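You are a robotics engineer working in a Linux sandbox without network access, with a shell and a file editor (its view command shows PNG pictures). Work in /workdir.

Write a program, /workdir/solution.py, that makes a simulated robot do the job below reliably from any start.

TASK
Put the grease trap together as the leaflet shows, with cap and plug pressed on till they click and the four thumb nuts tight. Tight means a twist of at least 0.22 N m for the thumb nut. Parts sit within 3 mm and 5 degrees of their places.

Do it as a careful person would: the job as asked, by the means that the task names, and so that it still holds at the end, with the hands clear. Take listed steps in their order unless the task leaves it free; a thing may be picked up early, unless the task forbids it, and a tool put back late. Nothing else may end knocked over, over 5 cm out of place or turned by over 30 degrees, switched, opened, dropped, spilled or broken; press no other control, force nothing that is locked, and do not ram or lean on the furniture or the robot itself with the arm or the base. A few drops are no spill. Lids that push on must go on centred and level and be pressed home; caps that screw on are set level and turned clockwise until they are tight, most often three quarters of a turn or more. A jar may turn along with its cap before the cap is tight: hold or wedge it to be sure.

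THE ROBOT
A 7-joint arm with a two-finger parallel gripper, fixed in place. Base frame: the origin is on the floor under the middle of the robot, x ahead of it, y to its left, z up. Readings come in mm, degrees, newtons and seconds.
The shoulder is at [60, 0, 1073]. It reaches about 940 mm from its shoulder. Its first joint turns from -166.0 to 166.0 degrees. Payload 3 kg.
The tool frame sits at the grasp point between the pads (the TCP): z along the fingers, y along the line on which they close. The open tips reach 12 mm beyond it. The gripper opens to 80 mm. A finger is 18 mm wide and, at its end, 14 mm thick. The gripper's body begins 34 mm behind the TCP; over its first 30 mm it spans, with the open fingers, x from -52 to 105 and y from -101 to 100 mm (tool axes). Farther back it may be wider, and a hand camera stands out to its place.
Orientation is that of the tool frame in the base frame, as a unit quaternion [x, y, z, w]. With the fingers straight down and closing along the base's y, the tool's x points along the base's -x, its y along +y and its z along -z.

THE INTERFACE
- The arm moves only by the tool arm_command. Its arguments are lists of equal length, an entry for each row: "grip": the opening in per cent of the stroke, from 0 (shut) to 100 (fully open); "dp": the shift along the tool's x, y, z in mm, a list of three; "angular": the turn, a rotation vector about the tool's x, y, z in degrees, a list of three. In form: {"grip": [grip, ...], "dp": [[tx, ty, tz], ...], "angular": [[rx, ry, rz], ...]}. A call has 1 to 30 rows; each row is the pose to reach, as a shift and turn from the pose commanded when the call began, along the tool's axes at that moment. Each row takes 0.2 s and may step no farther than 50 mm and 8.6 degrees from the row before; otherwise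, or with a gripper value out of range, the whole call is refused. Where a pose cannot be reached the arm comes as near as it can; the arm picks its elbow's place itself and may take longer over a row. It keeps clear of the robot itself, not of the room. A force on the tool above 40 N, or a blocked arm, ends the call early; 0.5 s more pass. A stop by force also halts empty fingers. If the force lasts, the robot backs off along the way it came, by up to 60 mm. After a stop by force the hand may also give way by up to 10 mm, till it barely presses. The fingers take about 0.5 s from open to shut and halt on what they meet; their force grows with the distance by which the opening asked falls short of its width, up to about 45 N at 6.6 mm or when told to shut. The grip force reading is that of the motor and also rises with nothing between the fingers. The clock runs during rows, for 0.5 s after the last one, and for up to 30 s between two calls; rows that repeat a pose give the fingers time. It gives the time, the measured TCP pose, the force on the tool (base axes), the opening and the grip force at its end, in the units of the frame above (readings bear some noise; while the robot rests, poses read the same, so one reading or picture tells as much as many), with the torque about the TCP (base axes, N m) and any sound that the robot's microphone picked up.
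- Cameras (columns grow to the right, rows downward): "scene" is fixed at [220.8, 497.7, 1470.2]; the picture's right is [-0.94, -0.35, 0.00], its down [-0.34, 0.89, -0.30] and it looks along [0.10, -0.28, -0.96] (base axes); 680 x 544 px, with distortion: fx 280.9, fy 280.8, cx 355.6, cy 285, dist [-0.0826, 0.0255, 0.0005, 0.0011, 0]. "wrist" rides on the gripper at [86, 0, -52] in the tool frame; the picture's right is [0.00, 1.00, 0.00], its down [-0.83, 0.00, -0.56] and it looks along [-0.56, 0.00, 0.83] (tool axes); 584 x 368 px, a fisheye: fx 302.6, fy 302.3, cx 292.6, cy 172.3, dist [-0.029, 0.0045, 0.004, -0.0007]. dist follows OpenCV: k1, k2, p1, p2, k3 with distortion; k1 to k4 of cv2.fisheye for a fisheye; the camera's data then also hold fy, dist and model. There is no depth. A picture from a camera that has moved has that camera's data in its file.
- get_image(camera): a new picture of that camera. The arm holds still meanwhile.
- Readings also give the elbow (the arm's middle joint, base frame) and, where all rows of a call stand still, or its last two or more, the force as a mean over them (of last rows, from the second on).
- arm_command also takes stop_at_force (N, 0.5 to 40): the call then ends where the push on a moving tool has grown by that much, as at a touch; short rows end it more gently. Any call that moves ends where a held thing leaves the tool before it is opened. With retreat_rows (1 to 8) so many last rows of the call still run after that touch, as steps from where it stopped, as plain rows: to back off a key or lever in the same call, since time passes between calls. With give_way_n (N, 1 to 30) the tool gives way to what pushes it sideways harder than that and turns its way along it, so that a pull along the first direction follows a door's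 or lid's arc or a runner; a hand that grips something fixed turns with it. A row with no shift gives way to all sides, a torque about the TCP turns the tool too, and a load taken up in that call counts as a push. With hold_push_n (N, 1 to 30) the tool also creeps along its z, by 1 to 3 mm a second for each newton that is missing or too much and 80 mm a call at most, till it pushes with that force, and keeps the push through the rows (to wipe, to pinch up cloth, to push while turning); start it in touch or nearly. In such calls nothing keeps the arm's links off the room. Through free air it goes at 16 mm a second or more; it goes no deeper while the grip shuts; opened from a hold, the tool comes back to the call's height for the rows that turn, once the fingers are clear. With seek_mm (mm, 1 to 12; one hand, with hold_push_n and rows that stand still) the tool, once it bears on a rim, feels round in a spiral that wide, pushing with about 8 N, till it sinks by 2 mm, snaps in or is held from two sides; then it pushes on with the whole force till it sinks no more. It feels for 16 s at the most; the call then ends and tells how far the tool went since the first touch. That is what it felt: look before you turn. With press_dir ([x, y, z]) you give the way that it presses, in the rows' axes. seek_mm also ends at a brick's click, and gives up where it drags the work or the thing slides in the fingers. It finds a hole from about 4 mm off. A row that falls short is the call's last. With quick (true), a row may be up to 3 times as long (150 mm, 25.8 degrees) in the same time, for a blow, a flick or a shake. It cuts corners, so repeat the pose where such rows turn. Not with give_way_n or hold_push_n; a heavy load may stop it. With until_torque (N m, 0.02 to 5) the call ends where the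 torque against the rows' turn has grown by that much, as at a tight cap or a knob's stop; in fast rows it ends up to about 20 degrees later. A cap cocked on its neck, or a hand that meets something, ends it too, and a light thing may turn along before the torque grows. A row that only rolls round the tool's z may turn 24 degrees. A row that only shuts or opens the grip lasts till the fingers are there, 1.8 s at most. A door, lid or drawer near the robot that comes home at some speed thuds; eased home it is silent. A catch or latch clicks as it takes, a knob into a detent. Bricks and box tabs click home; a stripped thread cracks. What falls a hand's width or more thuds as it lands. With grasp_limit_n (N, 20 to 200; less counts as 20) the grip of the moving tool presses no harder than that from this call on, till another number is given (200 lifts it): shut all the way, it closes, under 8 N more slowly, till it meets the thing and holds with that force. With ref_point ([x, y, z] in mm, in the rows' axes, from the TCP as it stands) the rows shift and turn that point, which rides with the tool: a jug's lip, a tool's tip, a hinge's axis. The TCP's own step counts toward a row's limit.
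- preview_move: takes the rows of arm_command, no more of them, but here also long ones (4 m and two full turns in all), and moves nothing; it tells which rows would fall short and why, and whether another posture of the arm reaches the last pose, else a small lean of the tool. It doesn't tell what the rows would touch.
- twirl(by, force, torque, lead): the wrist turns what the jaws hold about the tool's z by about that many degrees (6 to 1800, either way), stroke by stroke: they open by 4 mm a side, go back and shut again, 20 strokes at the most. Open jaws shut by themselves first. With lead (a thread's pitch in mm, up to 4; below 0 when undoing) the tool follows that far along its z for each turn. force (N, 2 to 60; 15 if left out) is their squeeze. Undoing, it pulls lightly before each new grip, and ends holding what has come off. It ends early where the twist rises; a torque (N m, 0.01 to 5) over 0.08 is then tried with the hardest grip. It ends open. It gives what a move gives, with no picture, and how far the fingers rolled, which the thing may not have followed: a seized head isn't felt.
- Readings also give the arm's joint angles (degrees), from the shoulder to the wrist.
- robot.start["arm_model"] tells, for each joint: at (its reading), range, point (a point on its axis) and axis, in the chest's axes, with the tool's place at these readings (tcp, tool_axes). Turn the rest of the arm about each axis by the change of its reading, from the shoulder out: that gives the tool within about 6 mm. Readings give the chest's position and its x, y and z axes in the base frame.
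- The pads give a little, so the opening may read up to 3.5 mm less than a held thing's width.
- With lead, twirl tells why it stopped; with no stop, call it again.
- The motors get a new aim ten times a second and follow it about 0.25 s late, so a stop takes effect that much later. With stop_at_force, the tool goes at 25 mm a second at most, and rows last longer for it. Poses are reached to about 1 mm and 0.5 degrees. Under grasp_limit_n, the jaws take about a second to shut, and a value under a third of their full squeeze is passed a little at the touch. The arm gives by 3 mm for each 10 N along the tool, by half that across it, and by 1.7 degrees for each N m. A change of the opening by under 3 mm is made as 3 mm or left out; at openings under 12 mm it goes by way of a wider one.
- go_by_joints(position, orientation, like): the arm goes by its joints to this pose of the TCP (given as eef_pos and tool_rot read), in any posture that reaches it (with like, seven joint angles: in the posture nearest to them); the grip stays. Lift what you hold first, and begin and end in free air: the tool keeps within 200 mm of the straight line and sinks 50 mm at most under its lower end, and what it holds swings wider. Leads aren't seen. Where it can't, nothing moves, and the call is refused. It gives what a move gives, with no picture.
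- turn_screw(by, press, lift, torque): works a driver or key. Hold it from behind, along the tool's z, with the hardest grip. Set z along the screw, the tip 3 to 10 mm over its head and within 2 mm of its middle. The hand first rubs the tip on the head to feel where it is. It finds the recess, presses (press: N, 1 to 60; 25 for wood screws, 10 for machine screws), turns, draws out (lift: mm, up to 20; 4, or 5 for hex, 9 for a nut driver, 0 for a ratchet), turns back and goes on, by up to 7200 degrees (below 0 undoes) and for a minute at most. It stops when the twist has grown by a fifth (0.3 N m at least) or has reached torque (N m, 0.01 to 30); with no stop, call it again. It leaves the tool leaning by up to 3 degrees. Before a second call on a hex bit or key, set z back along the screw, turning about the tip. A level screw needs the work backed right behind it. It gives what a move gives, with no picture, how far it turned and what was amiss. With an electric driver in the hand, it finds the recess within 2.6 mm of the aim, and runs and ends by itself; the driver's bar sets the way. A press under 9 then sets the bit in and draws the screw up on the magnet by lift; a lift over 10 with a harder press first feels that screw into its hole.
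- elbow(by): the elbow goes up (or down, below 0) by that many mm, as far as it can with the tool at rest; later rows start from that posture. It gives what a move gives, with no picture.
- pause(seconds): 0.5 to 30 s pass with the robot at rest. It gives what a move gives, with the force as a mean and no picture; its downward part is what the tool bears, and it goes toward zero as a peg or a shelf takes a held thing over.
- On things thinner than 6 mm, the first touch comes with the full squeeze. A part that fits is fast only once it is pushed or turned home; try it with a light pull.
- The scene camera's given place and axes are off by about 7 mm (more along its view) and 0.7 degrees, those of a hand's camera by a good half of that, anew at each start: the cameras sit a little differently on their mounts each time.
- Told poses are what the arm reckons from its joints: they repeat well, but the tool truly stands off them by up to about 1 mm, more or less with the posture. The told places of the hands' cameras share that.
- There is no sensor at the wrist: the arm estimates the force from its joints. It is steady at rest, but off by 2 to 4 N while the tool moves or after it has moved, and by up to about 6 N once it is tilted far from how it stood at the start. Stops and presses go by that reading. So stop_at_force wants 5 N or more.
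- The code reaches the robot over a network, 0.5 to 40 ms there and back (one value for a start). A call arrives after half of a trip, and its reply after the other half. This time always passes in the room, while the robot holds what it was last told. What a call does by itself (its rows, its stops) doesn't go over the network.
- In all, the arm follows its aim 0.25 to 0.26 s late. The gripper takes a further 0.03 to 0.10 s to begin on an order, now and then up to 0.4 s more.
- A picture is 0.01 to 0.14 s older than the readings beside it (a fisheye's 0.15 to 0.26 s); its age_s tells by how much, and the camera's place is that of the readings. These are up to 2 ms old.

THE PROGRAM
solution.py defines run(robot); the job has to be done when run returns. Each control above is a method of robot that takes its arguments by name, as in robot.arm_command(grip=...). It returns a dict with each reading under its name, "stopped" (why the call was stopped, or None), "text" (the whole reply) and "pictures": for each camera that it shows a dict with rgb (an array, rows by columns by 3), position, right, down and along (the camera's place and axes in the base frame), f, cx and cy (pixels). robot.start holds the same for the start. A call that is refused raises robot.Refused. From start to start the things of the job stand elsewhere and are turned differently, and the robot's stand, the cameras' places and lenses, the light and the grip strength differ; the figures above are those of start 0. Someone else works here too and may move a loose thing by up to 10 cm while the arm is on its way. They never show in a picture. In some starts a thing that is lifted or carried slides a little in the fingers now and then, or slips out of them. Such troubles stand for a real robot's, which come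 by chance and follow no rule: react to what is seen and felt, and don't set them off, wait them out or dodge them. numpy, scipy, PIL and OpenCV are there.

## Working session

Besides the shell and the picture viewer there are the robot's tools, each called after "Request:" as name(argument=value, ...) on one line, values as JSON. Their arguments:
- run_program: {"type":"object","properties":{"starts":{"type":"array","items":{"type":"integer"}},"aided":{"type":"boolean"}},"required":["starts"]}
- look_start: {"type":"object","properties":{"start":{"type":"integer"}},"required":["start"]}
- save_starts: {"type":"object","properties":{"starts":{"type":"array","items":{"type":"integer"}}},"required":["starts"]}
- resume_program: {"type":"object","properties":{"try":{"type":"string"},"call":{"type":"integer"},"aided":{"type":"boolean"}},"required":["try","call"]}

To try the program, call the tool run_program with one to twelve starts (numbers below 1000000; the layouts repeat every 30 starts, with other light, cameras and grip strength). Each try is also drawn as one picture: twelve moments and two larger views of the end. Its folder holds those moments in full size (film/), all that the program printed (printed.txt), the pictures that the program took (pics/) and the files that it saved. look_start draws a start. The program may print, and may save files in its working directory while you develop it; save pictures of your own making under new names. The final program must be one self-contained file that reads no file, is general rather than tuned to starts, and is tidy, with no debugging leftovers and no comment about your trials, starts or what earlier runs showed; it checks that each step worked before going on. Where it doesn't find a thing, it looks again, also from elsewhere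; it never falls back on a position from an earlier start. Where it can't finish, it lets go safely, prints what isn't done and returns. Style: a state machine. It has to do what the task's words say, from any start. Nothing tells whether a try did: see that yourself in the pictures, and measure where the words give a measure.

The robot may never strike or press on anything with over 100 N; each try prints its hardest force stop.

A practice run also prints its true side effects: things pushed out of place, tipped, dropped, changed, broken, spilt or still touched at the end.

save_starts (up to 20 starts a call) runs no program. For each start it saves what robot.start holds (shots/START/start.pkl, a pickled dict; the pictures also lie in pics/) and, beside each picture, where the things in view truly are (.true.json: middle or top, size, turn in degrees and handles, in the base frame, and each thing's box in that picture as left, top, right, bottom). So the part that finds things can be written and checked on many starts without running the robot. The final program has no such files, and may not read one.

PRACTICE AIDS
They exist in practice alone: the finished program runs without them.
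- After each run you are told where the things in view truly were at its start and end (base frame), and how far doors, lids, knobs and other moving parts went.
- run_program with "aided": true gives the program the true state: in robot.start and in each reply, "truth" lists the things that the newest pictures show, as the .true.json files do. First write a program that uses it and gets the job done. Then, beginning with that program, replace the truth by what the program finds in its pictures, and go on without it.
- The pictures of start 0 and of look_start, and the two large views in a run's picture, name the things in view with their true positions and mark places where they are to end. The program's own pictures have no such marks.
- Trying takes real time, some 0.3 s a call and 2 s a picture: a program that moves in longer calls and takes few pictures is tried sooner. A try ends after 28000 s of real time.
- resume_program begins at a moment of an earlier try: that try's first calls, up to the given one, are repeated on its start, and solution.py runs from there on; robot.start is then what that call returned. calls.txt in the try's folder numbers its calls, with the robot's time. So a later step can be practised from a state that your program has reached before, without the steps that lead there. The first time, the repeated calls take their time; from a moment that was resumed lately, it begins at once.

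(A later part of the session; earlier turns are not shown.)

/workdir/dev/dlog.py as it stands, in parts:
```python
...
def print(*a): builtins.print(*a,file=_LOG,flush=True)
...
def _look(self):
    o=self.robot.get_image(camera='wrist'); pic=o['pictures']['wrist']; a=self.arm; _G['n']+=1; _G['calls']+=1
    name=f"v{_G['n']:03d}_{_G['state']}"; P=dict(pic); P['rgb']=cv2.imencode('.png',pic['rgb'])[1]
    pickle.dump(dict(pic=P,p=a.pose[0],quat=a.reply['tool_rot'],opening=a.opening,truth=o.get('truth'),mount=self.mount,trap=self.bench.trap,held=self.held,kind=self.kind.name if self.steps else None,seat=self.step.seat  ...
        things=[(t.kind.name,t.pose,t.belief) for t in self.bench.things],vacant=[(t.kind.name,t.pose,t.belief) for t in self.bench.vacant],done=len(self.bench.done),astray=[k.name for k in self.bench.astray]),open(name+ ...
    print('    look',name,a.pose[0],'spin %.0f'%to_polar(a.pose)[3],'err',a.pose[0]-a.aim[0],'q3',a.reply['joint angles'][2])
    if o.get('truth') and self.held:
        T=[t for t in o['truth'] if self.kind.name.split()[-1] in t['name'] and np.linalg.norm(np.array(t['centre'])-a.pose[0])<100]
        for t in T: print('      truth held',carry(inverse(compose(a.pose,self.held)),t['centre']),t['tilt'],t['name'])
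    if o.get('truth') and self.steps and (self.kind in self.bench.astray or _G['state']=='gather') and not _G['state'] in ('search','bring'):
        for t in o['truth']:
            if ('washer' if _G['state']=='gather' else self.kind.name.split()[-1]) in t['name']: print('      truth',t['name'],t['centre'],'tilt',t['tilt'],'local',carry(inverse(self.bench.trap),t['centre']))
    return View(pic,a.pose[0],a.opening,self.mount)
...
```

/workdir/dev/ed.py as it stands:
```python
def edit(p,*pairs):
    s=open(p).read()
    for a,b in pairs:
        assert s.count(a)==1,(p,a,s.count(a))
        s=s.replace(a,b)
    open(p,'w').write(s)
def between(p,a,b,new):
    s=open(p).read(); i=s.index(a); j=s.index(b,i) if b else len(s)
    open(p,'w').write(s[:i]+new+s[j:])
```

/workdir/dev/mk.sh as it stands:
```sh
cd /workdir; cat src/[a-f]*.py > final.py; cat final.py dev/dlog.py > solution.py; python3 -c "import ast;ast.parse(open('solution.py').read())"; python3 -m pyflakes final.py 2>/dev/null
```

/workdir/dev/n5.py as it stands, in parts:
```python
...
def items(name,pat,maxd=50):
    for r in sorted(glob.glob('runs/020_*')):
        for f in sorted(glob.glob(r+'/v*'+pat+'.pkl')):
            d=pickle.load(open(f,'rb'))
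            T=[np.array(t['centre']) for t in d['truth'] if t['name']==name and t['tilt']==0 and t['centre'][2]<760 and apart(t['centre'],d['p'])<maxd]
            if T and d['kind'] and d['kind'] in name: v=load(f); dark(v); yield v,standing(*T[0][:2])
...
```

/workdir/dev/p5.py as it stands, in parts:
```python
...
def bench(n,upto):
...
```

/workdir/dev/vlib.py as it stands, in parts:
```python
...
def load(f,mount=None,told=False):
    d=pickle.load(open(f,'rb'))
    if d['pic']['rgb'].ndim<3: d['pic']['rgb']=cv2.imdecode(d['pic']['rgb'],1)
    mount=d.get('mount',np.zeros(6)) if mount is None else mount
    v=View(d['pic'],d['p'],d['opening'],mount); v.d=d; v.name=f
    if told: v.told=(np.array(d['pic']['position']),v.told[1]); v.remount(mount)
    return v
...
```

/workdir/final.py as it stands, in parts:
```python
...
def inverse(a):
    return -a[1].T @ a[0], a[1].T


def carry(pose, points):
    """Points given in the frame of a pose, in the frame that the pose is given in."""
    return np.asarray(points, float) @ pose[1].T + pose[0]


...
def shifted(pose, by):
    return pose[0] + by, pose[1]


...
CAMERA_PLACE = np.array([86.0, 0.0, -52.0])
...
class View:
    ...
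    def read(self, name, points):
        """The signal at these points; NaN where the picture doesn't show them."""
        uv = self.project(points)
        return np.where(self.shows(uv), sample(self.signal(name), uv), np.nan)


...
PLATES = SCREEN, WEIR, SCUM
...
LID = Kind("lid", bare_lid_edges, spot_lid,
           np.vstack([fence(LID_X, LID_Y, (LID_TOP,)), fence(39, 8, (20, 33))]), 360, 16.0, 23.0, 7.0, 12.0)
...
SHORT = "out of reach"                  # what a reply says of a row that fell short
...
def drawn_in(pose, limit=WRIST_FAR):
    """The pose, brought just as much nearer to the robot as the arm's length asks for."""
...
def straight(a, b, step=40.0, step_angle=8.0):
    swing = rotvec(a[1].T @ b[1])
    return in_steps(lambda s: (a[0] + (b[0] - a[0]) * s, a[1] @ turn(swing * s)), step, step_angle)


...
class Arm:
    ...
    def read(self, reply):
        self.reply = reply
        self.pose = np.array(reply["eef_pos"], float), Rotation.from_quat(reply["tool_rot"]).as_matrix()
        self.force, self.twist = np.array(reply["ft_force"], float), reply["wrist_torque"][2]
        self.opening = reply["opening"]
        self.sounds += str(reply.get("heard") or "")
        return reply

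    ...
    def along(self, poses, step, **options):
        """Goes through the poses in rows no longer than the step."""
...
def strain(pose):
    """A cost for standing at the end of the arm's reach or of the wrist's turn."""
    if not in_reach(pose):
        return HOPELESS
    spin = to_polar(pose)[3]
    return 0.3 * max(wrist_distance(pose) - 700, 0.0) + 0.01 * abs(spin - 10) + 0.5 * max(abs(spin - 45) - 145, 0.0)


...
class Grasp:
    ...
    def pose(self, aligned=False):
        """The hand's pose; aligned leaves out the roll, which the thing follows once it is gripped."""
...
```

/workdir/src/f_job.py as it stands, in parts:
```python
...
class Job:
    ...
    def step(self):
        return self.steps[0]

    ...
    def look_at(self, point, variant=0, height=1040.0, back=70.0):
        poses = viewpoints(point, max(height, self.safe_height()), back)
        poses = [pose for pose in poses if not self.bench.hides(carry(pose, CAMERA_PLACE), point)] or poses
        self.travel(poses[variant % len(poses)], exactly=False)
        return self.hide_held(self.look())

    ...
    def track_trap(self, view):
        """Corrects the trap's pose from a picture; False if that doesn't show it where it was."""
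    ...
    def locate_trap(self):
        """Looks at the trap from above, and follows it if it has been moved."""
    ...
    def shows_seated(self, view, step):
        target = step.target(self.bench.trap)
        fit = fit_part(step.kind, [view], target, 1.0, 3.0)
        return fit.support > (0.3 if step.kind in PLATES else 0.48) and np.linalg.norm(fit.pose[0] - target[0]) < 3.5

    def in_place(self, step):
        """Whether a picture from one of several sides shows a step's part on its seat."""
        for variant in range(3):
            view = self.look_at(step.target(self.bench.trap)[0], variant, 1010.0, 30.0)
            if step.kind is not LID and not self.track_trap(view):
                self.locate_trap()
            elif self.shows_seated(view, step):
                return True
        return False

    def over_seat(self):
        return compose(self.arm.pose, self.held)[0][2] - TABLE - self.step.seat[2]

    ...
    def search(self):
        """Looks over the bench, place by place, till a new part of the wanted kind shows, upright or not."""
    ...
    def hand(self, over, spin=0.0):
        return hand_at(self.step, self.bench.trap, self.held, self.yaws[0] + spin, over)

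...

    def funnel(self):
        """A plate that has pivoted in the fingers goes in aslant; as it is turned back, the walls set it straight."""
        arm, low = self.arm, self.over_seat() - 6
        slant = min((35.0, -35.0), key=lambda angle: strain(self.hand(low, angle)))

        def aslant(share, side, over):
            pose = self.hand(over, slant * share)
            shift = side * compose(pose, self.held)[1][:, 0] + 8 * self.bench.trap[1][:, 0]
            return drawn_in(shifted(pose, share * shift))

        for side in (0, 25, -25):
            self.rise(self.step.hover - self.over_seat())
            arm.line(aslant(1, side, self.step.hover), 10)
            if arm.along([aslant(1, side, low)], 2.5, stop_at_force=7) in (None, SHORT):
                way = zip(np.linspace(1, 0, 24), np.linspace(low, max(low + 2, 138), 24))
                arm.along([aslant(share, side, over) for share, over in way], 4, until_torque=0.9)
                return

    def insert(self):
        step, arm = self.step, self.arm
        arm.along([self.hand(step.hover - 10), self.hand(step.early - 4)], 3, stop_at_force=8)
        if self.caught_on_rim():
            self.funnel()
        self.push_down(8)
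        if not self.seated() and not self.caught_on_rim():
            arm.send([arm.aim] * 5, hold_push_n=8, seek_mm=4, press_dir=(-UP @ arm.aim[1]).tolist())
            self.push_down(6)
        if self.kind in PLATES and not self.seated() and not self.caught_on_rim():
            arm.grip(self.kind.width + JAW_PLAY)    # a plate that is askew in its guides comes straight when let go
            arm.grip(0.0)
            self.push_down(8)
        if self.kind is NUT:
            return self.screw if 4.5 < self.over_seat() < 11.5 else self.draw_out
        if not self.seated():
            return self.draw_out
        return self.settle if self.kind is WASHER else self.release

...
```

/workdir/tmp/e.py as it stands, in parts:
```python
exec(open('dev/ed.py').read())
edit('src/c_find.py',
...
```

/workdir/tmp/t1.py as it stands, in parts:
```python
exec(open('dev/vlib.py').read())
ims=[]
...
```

```bash
cd /workdir && for s in 120 123 128 132 137; do grep -A1 -E "^   variant" runs/053_start$s/log.txt | grep -v '^--' | paste - - | sed -E 's/ +/ /g; s/fit_part shows_seated \[[^]]*\] tilt 0//' | awk '{printf "%s | ", $0; if (NR%4==0) print ""}' | sed -E 's/variant //g; s/shown//g; s/ 0\. 0\.//g' | cut -c1-330; done
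```

```text
 1 30.0 [111.8 8.1 313.7]	  [-0. -0.6 0.6 0.2] sup 0.54  1.00 |  2 30.0 [-92.8 -62.5 313.1]	  [ 0.8 -1.2 1.7 -0.2] sup 0.71  1.00 |  3 30.0 [ 83.8 -73.3 313.6]	  [-0. -0.3 1.1 -0.2] sup 0.69  1.00 |  1 0.0 [ 81.6 5.5 313.5]	  [-0.1 -0.3 0.7 0.4] sup 0.90  0.65 | 
 1 30.0 [111.7 9. 313.3]	  [-0. 0.3 0.7 0.2] sup 0.52  1.00 |  2 30.0 [-92.2 -63.8 313.3]	  [ 0.8 -0.5 2.5 -0.1] sup 0.72  1.00 |  3 30.0 [ 84.7 -73.2 313.7]	  [-0.2 0.2 1.1 0.2] sup 0.77  1.00 |  1 0.0 [ 81.9 6.5 313.7]	  [-0.2 0.2 0.8 0.4] sup 0.93  0.65 | 
 1 30.0 [111.5 9. 313.6]	  [-0.1 0.5 0.9 -0.1] sup 0.55  1.00 |  2 30.0 [-91.9 -63.9 313.6]	  [ 0.3 0.2 0.9 -0.3] sup 0.65  1.00 |  3 30.0 [ 85.7 -72. 313.3]	  [-0.9 -0.5 3. -0. ] sup 0.69  1.00 |  1 0.0 [ 81.6 6.8 313.9]	  [-0.1 0.5 0.8 -0. ] sup 0.88  0.65 | 
 1 30.0 [114.5 12.8 318. ]	  [-0.1 0.3 0.3 0. ] sup 0.48  1.00 |  2 30.0 [-96.2 -67. 316.8]	  [ 0.9 -0.6 2.5 -0. ] sup 0.68  1.00 |  3 30.0 [ 89.4 -72.7 317.8]	  [-0.5 0. 1.2 -0.1] sup 0.64  1.00 |  1 0.0 [ 85.5 9.9 317.6]	  [-1.3 0.3 -0.5 0.2] sup 0.74  0.89 | 
 1 30.0 [116.5 12.4 317.5]	  [-0.1 -0.3 0.8 -0. ] sup 0.61  1.00 |  2 30.0 [-95. -68.4 316.6]	  [ 0.7 -0.4 2. -0. ] sup 0.68  1.00 |  3 30.0 [ 90.7 -73.8 316.9]	  [-0.8 0.1 0.5 0. ] sup 0.77  1.00 |  1 0.0 [ 85.9 10.3 317.5]	  [-1.2 -0.3 -0.1 0.1] sup 0.74  0.96 | 
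 1 30.0 [116.3 11.9 317.2]	  [-0.1 0.5 ] sup 0.50  1.00 |  2 30.0 [-94.5 -68.9 316.8]	  [ 1. -0.6 3.6 -0.2] sup 0.70  1.00 |  3 30.0 [ 91.5 -73.4 316.8]	  [-0.7 -0.2 3. 0.1] sup 0.70  1.00 |  1 0.0 [ 86.2 10.4 317.3]	  [-0.8 0.5 -1. 0.1] sup 0.78  0.95 | 
 1 30.0 [ 46.5 -112.4 320.3]	  [ 0.4 0.2 -1.6 -0.3] sup 0.71  1.00 |  2 30.0 [-95.7 73.5 320.2]	  [ 0.3 -0. 2.5 -0. ] sup 0.64  1.00 |  3 30.0 [ -46.5 -112.1 320. ]	  [-0.1 -0. -0.5 0.1] sup 0.46  1.00 |  1 0.0 [ 36. -84.3 319.6]	  [ 0.4 -0.1 -1.1 -0.3] sup 0.66  1.00 | 
 1 30.0 [ 37.7 -116.7 319.6]	  [ 0.2 0.9 -0.1 -0.7] sup 0.73  1.00 |  2 30.0 [-90.4 80.3 320.1]	  [ 0.3 0.3 0.7 -0. ] sup 0.77  1.00 |  3 30.0 [ -54.2 -108.1 320. ]	  [-0.9 0.9 0.5 -0.1] sup 0.64  1.00 |  1 0.0 [ 28.2 -87.6 319.5]	  [-1.6 1.4 -2. -0.4] sup 0.66  1.00 | 
 1 30.0 [ 27.6 -118.4 319.8]	  [ 0.3 -0. -1.8 0. ] sup 0.02  1.00 |  2 30.0 [-85.1 88.4 318.7]	  [-0.2 -0. -0.2 -0. ] sup 0.22  1.00 |  3 30.0 [ -64.8 -103.6 319.3]	  [ 0. -0.] sup 0.00  1.00 |  1 0.0 [ 20.5 -88.7 319.4]	  [ 0.4 -0. -1.7 -0. ] sup 0.02  1.00 | 
 1 30.0 [ 13.4 -111.1 313.3]	  [ 0.8 0.7 -1.4 -0.1] sup 0.42  1.00 |  2 30.0 [-72.1 87.7 313.1]	  [-0.6 -0.8 0.9 -0. ] sup 0.68  1.00 |  3 30.0 [-69.6 -90.1 312.8]	  [-0. -0.6 -0.5 0.2] sup 0.56  1.00 |  1 0.0 [ 9.3 -80.9 313. ]	  [ 0.1 1. -2.9 -0.1] sup 0.49  1.00 | 
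 1 30.0 [ 5.8 -112.3 313.3]	  [ 1.8 1.4 0.5 -0.3] sup 0.66  1.00 |  2 30.0 [-63.1 93.6 312.1]	  [-0.4 -0.4 1.3 0.1] sup 0.69  1.00 |  3 30.0 [-75.9 -84. 312.5]	  [-0.9 -0.4 2.5 -0.2] sup 0.84  1.00 |  1 0.0 [ 4.2 -82.2 312.8]	  [-0.2 2.8 -2.4 -0.1] sup 0.75  1.00 | 
 1 30.0 [ -1.9 -113.5 313.1]	  [-0. 0.] sup 0.00  1.00 |  2 30.0 [-54.2 97.7 313.1]	  [-0.6 -0.5 -1.9 -0.3] sup 0.17  1.00 |  3 30.0 [-80.4 -78.1 313.1]	  [-0. 0.2 0.8 -0. ] sup 0.00  1.00 |  1 0.0 [ -0.3 -83.5 313.1]	  [-0. -0. -0. 0.] sup 0.00  1.00 | 
 1 30.0 [ 23.9 -113.8 309.3]	  [ 1.2 1.1 -0.2 -0.2] sup 0.69  1.00 |  2 30.0 [-78.2 86. 309.6]	  [-0.3 -0.6 0.6 -0.1] sup 0.66  1.00 |  3 30.0 [-63.4 -96.9 309.2]	  [0.1 0.5 0.2 0.1] sup 0.47  1.00 |  1 0.0 [ 18. -84.5 309.7]	  [-1.3 2.3 -3.2 0.1] sup 0.62  1.00 | 
 1 30.0 [ 14.7 -115.5 308.6]	  [ 1.2 1. 0.1 -0.2] sup 0.61  1.00 |  2 30.0 [-71.1 91.8 309.3]	  [-0.9 -0.1 1.3 0.2] sup 0.71  1.00 |  3 30.0 [-70.9 -91.6 309.4]	  [-0.8 -0.1 1.7 -0.2] sup 0.71  1.00 |  1 0.0 [ 10.7 -85.2 309.3]	  [-1. 2.9 -3.5 -0.1] sup 0.83  1.00 | 
 1 30.0 [ 4. -117.7 308.6]	  [ 1.8 1.4 -3. -0.3] sup 0.66  1.00 |  2 30.0 [-62.5 97.8 308.5]	  [-0.5 -1.2 0.3 -0.1] sup 0.63  1.00 |  3 30.0 [-78.7 -86.2 309.4]	  [ 0.6 -0.3 -0.3 -0. ] sup 0.58  1.00 |  1 0.0 [ 3.8 -87.3 309. ]	  [-0.1 2.4 -5. 0.1] sup 0.75  1.00 | 
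```

```bash
cd /workdir && python3 - <<'E'
import glob,re,collections
C=collections.Counter(); big=[]; over=0;n=0
exec(open('dev/vlib.py').read())
for f in sorted(glob.glob('runs/*/log.txt')):
    L=open(f).read().split('\n')+['[x] end']*3
    for i,l in enumerate(L):
        if re.search(r'\] bring \w+ plate',l) and any('] take' in x for x in L[max(0,i-3):i]):
            th=[x for x in L[i:i+4] if 'truth held' in x]
            if th:
                m=re.search(r'\[(.*)\] (\d+)',th[0]); t=int(m.group(2)); C[t]+=1; z=float(m.group(1).split()[2])
                vf=re.search(r'look (v\d+_bring)',' '.join(L[i:i+4])).group(1)
                try:
                    d=pickle.load(open(os.path.dirname(f)+'/'+vf+'.pkl','rb')); eye=carry(inverse(d['held']),CAMERA_PLACE); n+=1; over+=abs(eye[0])<79
                except Exception as e: eye=None
                if t>=2 or abs(z-69.5)>3: big.append((f.split('/')[1],th[0].strip()[11:],l[l.index('held'):][:28],eye))
print(sorted(C.items()),n,over)
for b in big: print(*b)
E
```

```text
[(0, 177), (1, 14), (2, 2), (4, 1), (7, 1)] 195 22
023_start138 [-0.9 -0.  69.7] 2 screen plate held [-35.3   0.  134.7] ope [-134.06    0.    177.79]
027_start142 [ 0.4  0.1 52.7] 0 screen plate held [ -0.2   0.  131.5] ope [ 86.22  -0.   183.5 ]
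033_start140 [ 0.1 -0.4 72.8] 0 screen plate held [-15.2   0.  131.8] ope [-101.2    -0.    183.79]
033_start145 [ 0.   0.2 51.9] 0 weir plate held [ -0.1   0.  130.6] ope [-86.09  -0.   182.6 ]
039_start152 [-0.9 -0.1 58. ] 1 scum plate held [ -7.6   0.  129.1] ope [ 80.77  -0.   187.17]
041_start162 [ 7.5  0.5 61. ] 7 scum plate held [-36.3   0.  126.4] ope [-68.41   0.   205.22]
051_start162 [-4.3 -0.2 68.4] 4 scum plate held [-12.6   0.  131.5] ope [ 58.32  -0.   199.95]
053_start132 [-1.6 -0.1 69.5] 2 scum plate held [-21.8   0.  131.4] ope [ 53.08   0.   206.03]
```

```bash
cd /workdir && python3 - <<'E'
exec(open('dev/ed.py').read())
between('src/f_job.py','    def funnel(self):','    def insert(self):','''    def funnel(self):
        """A plate that has pivoted in the fingers goes in aslant; as it is turned back, the walls set it straight."""
        hover, low = self.step.hover, self.over_seat() - 6
        slant = min((35.0, -35.0), key=lambda angle: strain(self.hand(low, angle)))

        def aslant(share, over):
            return drawn_in(shifted(self.hand(over, slant * share), 8 * share * self.bench.trap[1][:, 0]))

        self.arm.along([aslant(0, hover), aslant(1, hover)], 10)
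        if self.arm.along([aslant(1, low)], 2.5, stop_at_force=7) in (None, SHORT):
            way = map(aslant, np.linspace(1, 0, 24), np.linspace(low, max(low + 2, 138), 24))
            self.arm.along(list(way), 4, until_torque=0.9)

''')
edit('src/f_job.py',
('''        return fit.support > (0.3 if step.kind in PLATES else 0.48) and np.linalg.norm(fit.pose[0] - target[0]) < 3.5
''','''        play = 5.0 if step.kind in PLATES else 3.5
        return fit.support > 0.48 and np.linalg.norm(fit.pose[0] - target[0]) < play
'''),
('''        """Whether a picture from one of several sides shows a step's part on its seat."""
        for variant in range(3):
            view = self.look_at(step.target(self.bench.trap)[0], variant, 1010.0, 30.0)
            if step.kind is not LID and not self.track_trap(view):
                self.locate_trap()
            elif self.shows_seated(view, step):
                return True
''','''        """Whether a picture from one of several sides shows a step's part on its seat; a plate not just edge-on."""
        for variant in (2, 3, 1, 0) if step.kind in PLATES else (0, 1, 2):
            target = step.target(self.bench.trap)
            view = self.look_at(target[0], variant, 1010.0, 30.0)
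            edge_on = step.kind in PLATES and abs(carry(inverse(target), view.eye)[1]) < 35
            if step.kind is not LID and not self.track_trap(view):
                self.locate_trap()
            elif not edge_on and self.shows_seated(view, step):
                return True
'''))
E
sed -n '/def caught_on_rim/,/def settle/p' src/f_job.py; sh dev/mk.sh; python3 dev/lint.py; for s in 120 123 128 132 137; do grep -B1 -E "^   variant" runs/053_start$s/log.txt | grep track_trap | sed -E 's/.*sup ([0-9.]+).*/\1/' | tr '\n' ' '; echo; done
```

```text
    def caught_on_rim(self):
        return self.kind in PLATES and self.over_seat() > 112

    def funnel(self):
        """A plate that has pivoted in the fingers goes in aslant; as it is turned back, the walls set it straight."""
        hover, low = self.step.hover, self.over_seat() - 6
        slant = min((35.0, -35.0), key=lambda angle: strain(self.hand(low, angle)))

        def aslant(share, over):
            return drawn_in(shifted(self.hand(over, slant * share), 8 * share * self.bench.trap[1][:, 0]))

        self.arm.along([aslant(0, hover), aslant(1, hover)], 10)
        if self.arm.along([aslant(1, low)], 2.5, stop_at_force=7) in (None, SHORT):
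            way = map(aslant, np.linspace(1, 0, 24), np.linspace(low, max(low + 2, 138), 24))
            self.arm.along(list(way), 4, until_torque=0.9)

    def insert(self):
        step, arm = self.step, self.arm
        arm.along([self.hand(step.hover - 10), self.hand(step.early - 4)], 3, stop_at_force=8)
        if self.caught_on_rim():
            self.funnel()
        self.push_down(8)
        if not self.seated() and not self.caught_on_rim():
            arm.send([arm.aim] * 5, hold_push_n=8, seek_mm=4, press_dir=(-UP @ arm.aim[1]).tolist())
            self.push_down(6)
        if self.kind in PLATES and not self.seated() and not self.caught_on_rim():
            arm.grip(self.kind.width + JAW_PLAY)    # a plate that is askew in its guides comes straight when let go
            arm.grip(0.0)
            self.push_down(8)
        if self.kind is NUT:
            return self.screw if 4.5 < self.over_seat() < 11.5 else self.draw_out
        if not self.seated():
            return self.draw_out
        return self.settle if self.kind is WASHER else self.release

    def settle(self):
undefined set()
unused set()
lines 2108 long 0
0.96 0.91 0.84 0.92 0.96 0.90 0.83 0.92 0.83 0.94 0.92 0.82 
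0.87 0.91 0.81 0.90 0.92 0.90 0.88 0.92 0.90 0.93 0.94 0.90 
0.88 0.92 0.90 0.86 0.91 0.85 0.90 0.89 0.92 0.82 0.87 0.93 
0.81 0.89 0.78 0.76 0.78 0.93 0.81 0.66 0.77 0.71 0.88 0.75 
0.94 0.92 0.87 0.95 0.92 0.94 0.77 0.88 0.98 0.82 0.92 0.89 
```

```bash
cd /workdir && cat dev/slips.py | head -30; python3 dev/slips.py 2>&1 | cut -c1-170 | tail -50
```

```text
import glob,re,os
for d in sorted(glob.glob('runs/0[2-9]*')):
    f=d+'/log.txt'
    if not os.path.exists(f): f=d+'/printed.txt'
    if not os.path.exists(f): continue
    t=open(f).read()
    if 'FORCED' in t: continue
    L=[l for l in t.split('\n') if re.match(r'\[\d+s c',l)]
    for i,l in enumerate(L):
        if re.search(r'\] lost ',l):
            tm=lambda x:int(re.match(r'\[(\d+)s',x).group(1))
            print(d[5:],L[i-1].split('] ')[1].split()[0],'+%ds'%(tm(l)-tm(L[i-1])),l.split('] lost ')[1][:90],'->',L[i+1].split('] ')[1].split()[0] if i+1<len(L) else '')
020_start100 take +10s lid at [231.7 733.4 968.5] local [-379.5  -71.2  228.5] -> find
020_start93 bring +1s plug at [499.5 264.1 969.8] local [202.2 146.1 229.8] -> find
023_start121 bring +3s washer at [515.9 502.  960.2] local [210.5  20.4 220.2] -> find
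023_start138 take +9s washer at [209.6 475.3 888.4] local [ -85.9 -226.8  148.4] -> find
023_start143 bring +2s washer at [627.3 347.6 960.3] local [ 58.1 143.2 220.3] -> find
023_start143 take +7s washer at [455.1 166.  931.1] local [  69.2 -106.5  191.1] -> check
023_start143 take +7s washer at [433.4 163.1 916.1] local [  74.6 -104.7  176.1] -> check
023_start143 take +7s washer at [412.3 162.  950.6] local [  72.7 -104.4  210.6] -> check
023_start143 take +8s washer at [394.4 161.8 951.3] local [  72.  -105.   211.3] -> check
023_start143 take +7s washer at [376.9 161.2 948.7] local [  73.2 -103.3  208.7] -> check
023_start143 take +7s washer at [362.3 161.6 949.5] local [  75.2 -103.   209.5] -> find
023_start143 take +7s washer at [344.6 161.6 949.3] local [  74.1 -104.4  209.3] -> 
027_start130 bring +3s weir plate at [ 521.4  478.9 1066.9] local [  6.3 -45.4 326.9] -> check
027_start130 insert +24s scum plate at [578.  455.5 966. ] local [ 62.6 -21.7 226. ] -> check
027_start130 take +8s dip pipe at [700.4 279.4 903.4] local [274.  -61.3 163.4] -> find
027_start142 take +11s basket at [568.4 294.9 990.1] local [314.  -90.9 250.1] -> find
027_start142 take +10s plug at [393.2 355.6 912.5] local [ 146.6 -171.5  172.5] -> find
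027_start144 take +11s plug at [444.7 232.8 873.3] local [ 148.9 -170.8  133.3] -> find
033_start122 draw_out +3s thumb nut at [ 490.7  623.8 1001.4] local [ 55.7  39.6 261.4] -> retake
033_start140 insert +2s dip pipe at [ 569.8  492.2 1033.7] local [ 99.5  -0.5 293.7] -> retake
033_start145 take +7s weir plate at [816.7 228.8 908.4] local [ 47.  291.  168.4] -> find
033_start148 take +11s thumb nut at [159.1 557.1 960.7] local [ -99.3 -187.2  220.7] -> find
039_start152 take +11s dip pipe at [382.6 375.9 977.1] local [ 154.4 -213.4  237.1] -> find
039_start155 bring +3s cap at [604.6 380.6 974.6] local [151.5  -5.2 234.6] -> retake
039_start158 draw_out +1s thumb nut at [232.7 554.1 957.8] local [-78.8 -97.  217.8] -> retake
039_start161 take +10s lid at [ 45.3 778.2 914.6] local [-385.1  -67.8  174.6] -> find
039_start161 take +11s thumb nut at [103.9 548.7 961.8] local [-182.3 -192.6  221.8] -> find
040_start196 take +9s thumb nut at [338.9 355.7 914.4] local [ -66.3 -208.4  174.4] -> find
040_start196 bring +2s thumb nut at [437.  345.4 968.1] local [  11.5 -147.7  228.1] -> find
040_start196 take +11s thumb nut at [205.3 687.2 930.9] local [-391.7  -63.   190.9] -> find
041_start162 insert +20s scum plate at [553.5 412.3 982.3] local [ 55.1   1.7 242.3] -> check
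050_start162 bring +2s washer at [491.2 316.2 959.8] local [  87.2 -109.5  219.8] -> check
050_start171 take +11s thumb nut at [176.4 428.7 904.3] local [ -27.7 -223.5  164.3] -> find
050_start177 take +7s lid at [ 62.1 834.2 799.4] local [-397.3  -63.4   59.4] -> find
051_start162 insert +28s scum plate at [557.9 409.2 964.1] local [ 60.3   3.3 224.1] -> check
051_start162 take +12s plug at [652.1 144.9 971.2] local [321.9 -97.5 231.2] -> find
051_start162 take +9s thumb nut at [343.4 352.4 866.7] local [ -36.9 -195.5  126.7] -> find
051_start166 take +10s plug at [571.8 113.7 861.4] local [ 271.6 -216.   121.4] -> find
051_start166 take +11s thumb nut at [207.7 687.4 968.6] local [-389.8  -66.5  228.6] -> find
051_start166 bring +2s thumb nut at [287.7 678.4 967. ] local [-327.3  -14.8  227. ] -> find
051_start176 screw +14s thumb nut at [247.9 529.9 933.6] local [-79.7 -97.8 193.6] -> retake
051_start181 take +7s basket at [501.4 409.5 847.6] local [264.8 -57.2 107.6] -> find
051_start186 bring +3s scum plate at [ 544.7  400.2 1076.3] local [102.2  17.6 336.3] -> check
051_start186 take +10s lid at [153.9 706.2 857.5] local [-391.1  -39.8  117.5] -> find
051_start186 take +8s lid at [154.5 707.6 794.6] local [-391.7  -38.4   54.6] -> find
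052_start162 bring +3s weir plate at [ 554.8  413.4 1079.9] local [ 55.1   3.6 339.9] -> check
053_start128 insert +24s scum plate at [403.7 526.1 958.8] local [ 59.    8.8 218.8] -> check
053_start132 insert +17s scum plate at [561.7 414.5 965.3] local [ 58.4   9.7 225.3] -> check
```

```bash
cd /workdir && for d in runs/03[3-9]_* runs/04*_* runs/051_*; do [ -f $d/log.txt ] && s=$(grep SUMMARY $d/log.txt) && case "$s" in *FORCED*) ;; *) echo "$(basename $d) $(echo $s | cut -d' ' -f4,6- | cut -c1-150)";; esac; done
```

```text
033_start116 1632.1 tow:dip left 0
033_start119 1472.2 back_off:lid left 0
033_start120 1559.3 back_off:thumb left 0
033_start122 2184.1 back_off:washer back_off:washer draw_out:thumb lost:thumb retake:thumb set_down:thumb set_down:thumb set_down:thumb set_down:thumb draw_out:thu
033_start123 1525.5 left 0
033_start126 1572.3 back_off:cap left 0
033_start135 1545.9 left 0
033_start136 1514.0 back_off:screen left 0
033_start140 1913.3 lost:dip retake:dip search:dip search:dip search:dip STUCK:Stuck('18 attempts to follow a faint sighting have failed') left 0
033_start145 1586.2 lost:weir tighten:thumb tighten:thumb tighten:thumb STUCK:Stuck('3 attempts to tighten it have failed') left 0
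033_start147 1495.2 left 0
033_start148 1604.1 search:screen lost:thumb left 0
038_start119 1992.9 unscrew:thumb draw_out:thumb tighten:thumb tighten:thumb left 0
039_start150 1581.9 left 0
039_start151 1761.0 search:screen tow:dip draw_out:washer set_down:washer left 0
039_start152 1684.4 search:screen lost:dip back_off:washer left 0
039_start153 1630.1 left 0
039_start154 1654.3 back_off:washer set_down:thumb left 0
039_start155 1724.7 lost:cap retake:cap set_down:cap set_down:cap left 0
039_start156 1592.0 left 0
039_start157 1551.3 left 0
039_start158 2690.7 unscrew:thumb draw_out:thumb lost:thumb retake:thumb step_back:thumb retake:washer search:washer search:washer back_off:washer search:washer ST
039_start159 1615.4 left 0
039_start160 1584.1 left 0
039_start161 1702.6 back_off:cap lost:lid lost:thumb left 0
040_start180 2021.0 left 0
040_start183 2045.0 left 0
040_start184 1765.1 set_down:thumb left 0
040_start185 2049.3 left 0
040_start187 1999.0 left 0
040_start188 1968.7 left 0
040_start190 1296.5 step_back:thumb retake:washer search:washer search:washer back_off:washer back_off:washer back_off:washer STUCK:Stuck('30 attempts to find it h
040_start191 1976.2 left 0
040_start196 1936.6 back_off:washer back_off:washer back_off:washer back_off:washer back_off:washer search:washer back_off:washer search:washer back_off:washer bac
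040_start197 2079.4 back_off:washer left 0
040_start206 2072.4 back_off:washer left 0
040_start209 1758.6 left 0
041_start162 1133.1 search:weir search:weir search:weir search:weir STUCK:Stuck('3 attempts to search for it have failed') search:scum lost:scum retake:scum search
041_start163 2023.1 unscrew:thumb STUCK:Stuck("a nut doesn't come off its stud") tighten:thumb unscrew:thumb unscrew:thumb unscrew:thumb unscrew:thumb unscrew:thum
051_start162 2664.8 draw_out:scum lost:scum retake:dip back_off:dip retake:dip back_off:dip retake:dip back_off:dip retake:dip back_off:dip retake:dip STUCK:Stuck(
051_start163 1822.3 set_down:thumb step_back:thumb retake:washer set_down:washer left 0
051_start166 1947.7 search:screen lost:plug set_down:plug set_down:thumb lost:thumb set_down:thumb lost:thumb left 0
051_start167 1572.1 left 0
051_start169 1616.3 search:lid set_down:plug left 0
051_start174 2052.8 back_off:cap search:cap search:cap search:cap search:cap STUCK:Stuck('3 attempts to search for it have failed') left 0
051_start176 1760.8 tow:dip lost:thumb retake:thumb set_down:thumb left 0
051_start179 1561.7 back_off:basket left 0
051_start181 1849.7 search:screen lost:basket tow:dip tow:dip tow:dip set_down:plug back_off:plug left 0
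051_start182 1641.8 back_off:washer left 0
051_start186 1483.2 search:screen lost:scum retake:scum search:scum STUCK:Stuck('30 attempts to find it have failed') retake:dip back_off:dip retake:dip back_off:d
051_start189 1625.9 back_off:cap left 0
```

```bash
cd /workdir && sh dev/mk.sh; python3 dev/lint.py
```

```text
undefined set()
unused set()
lines 2108 long 0
```

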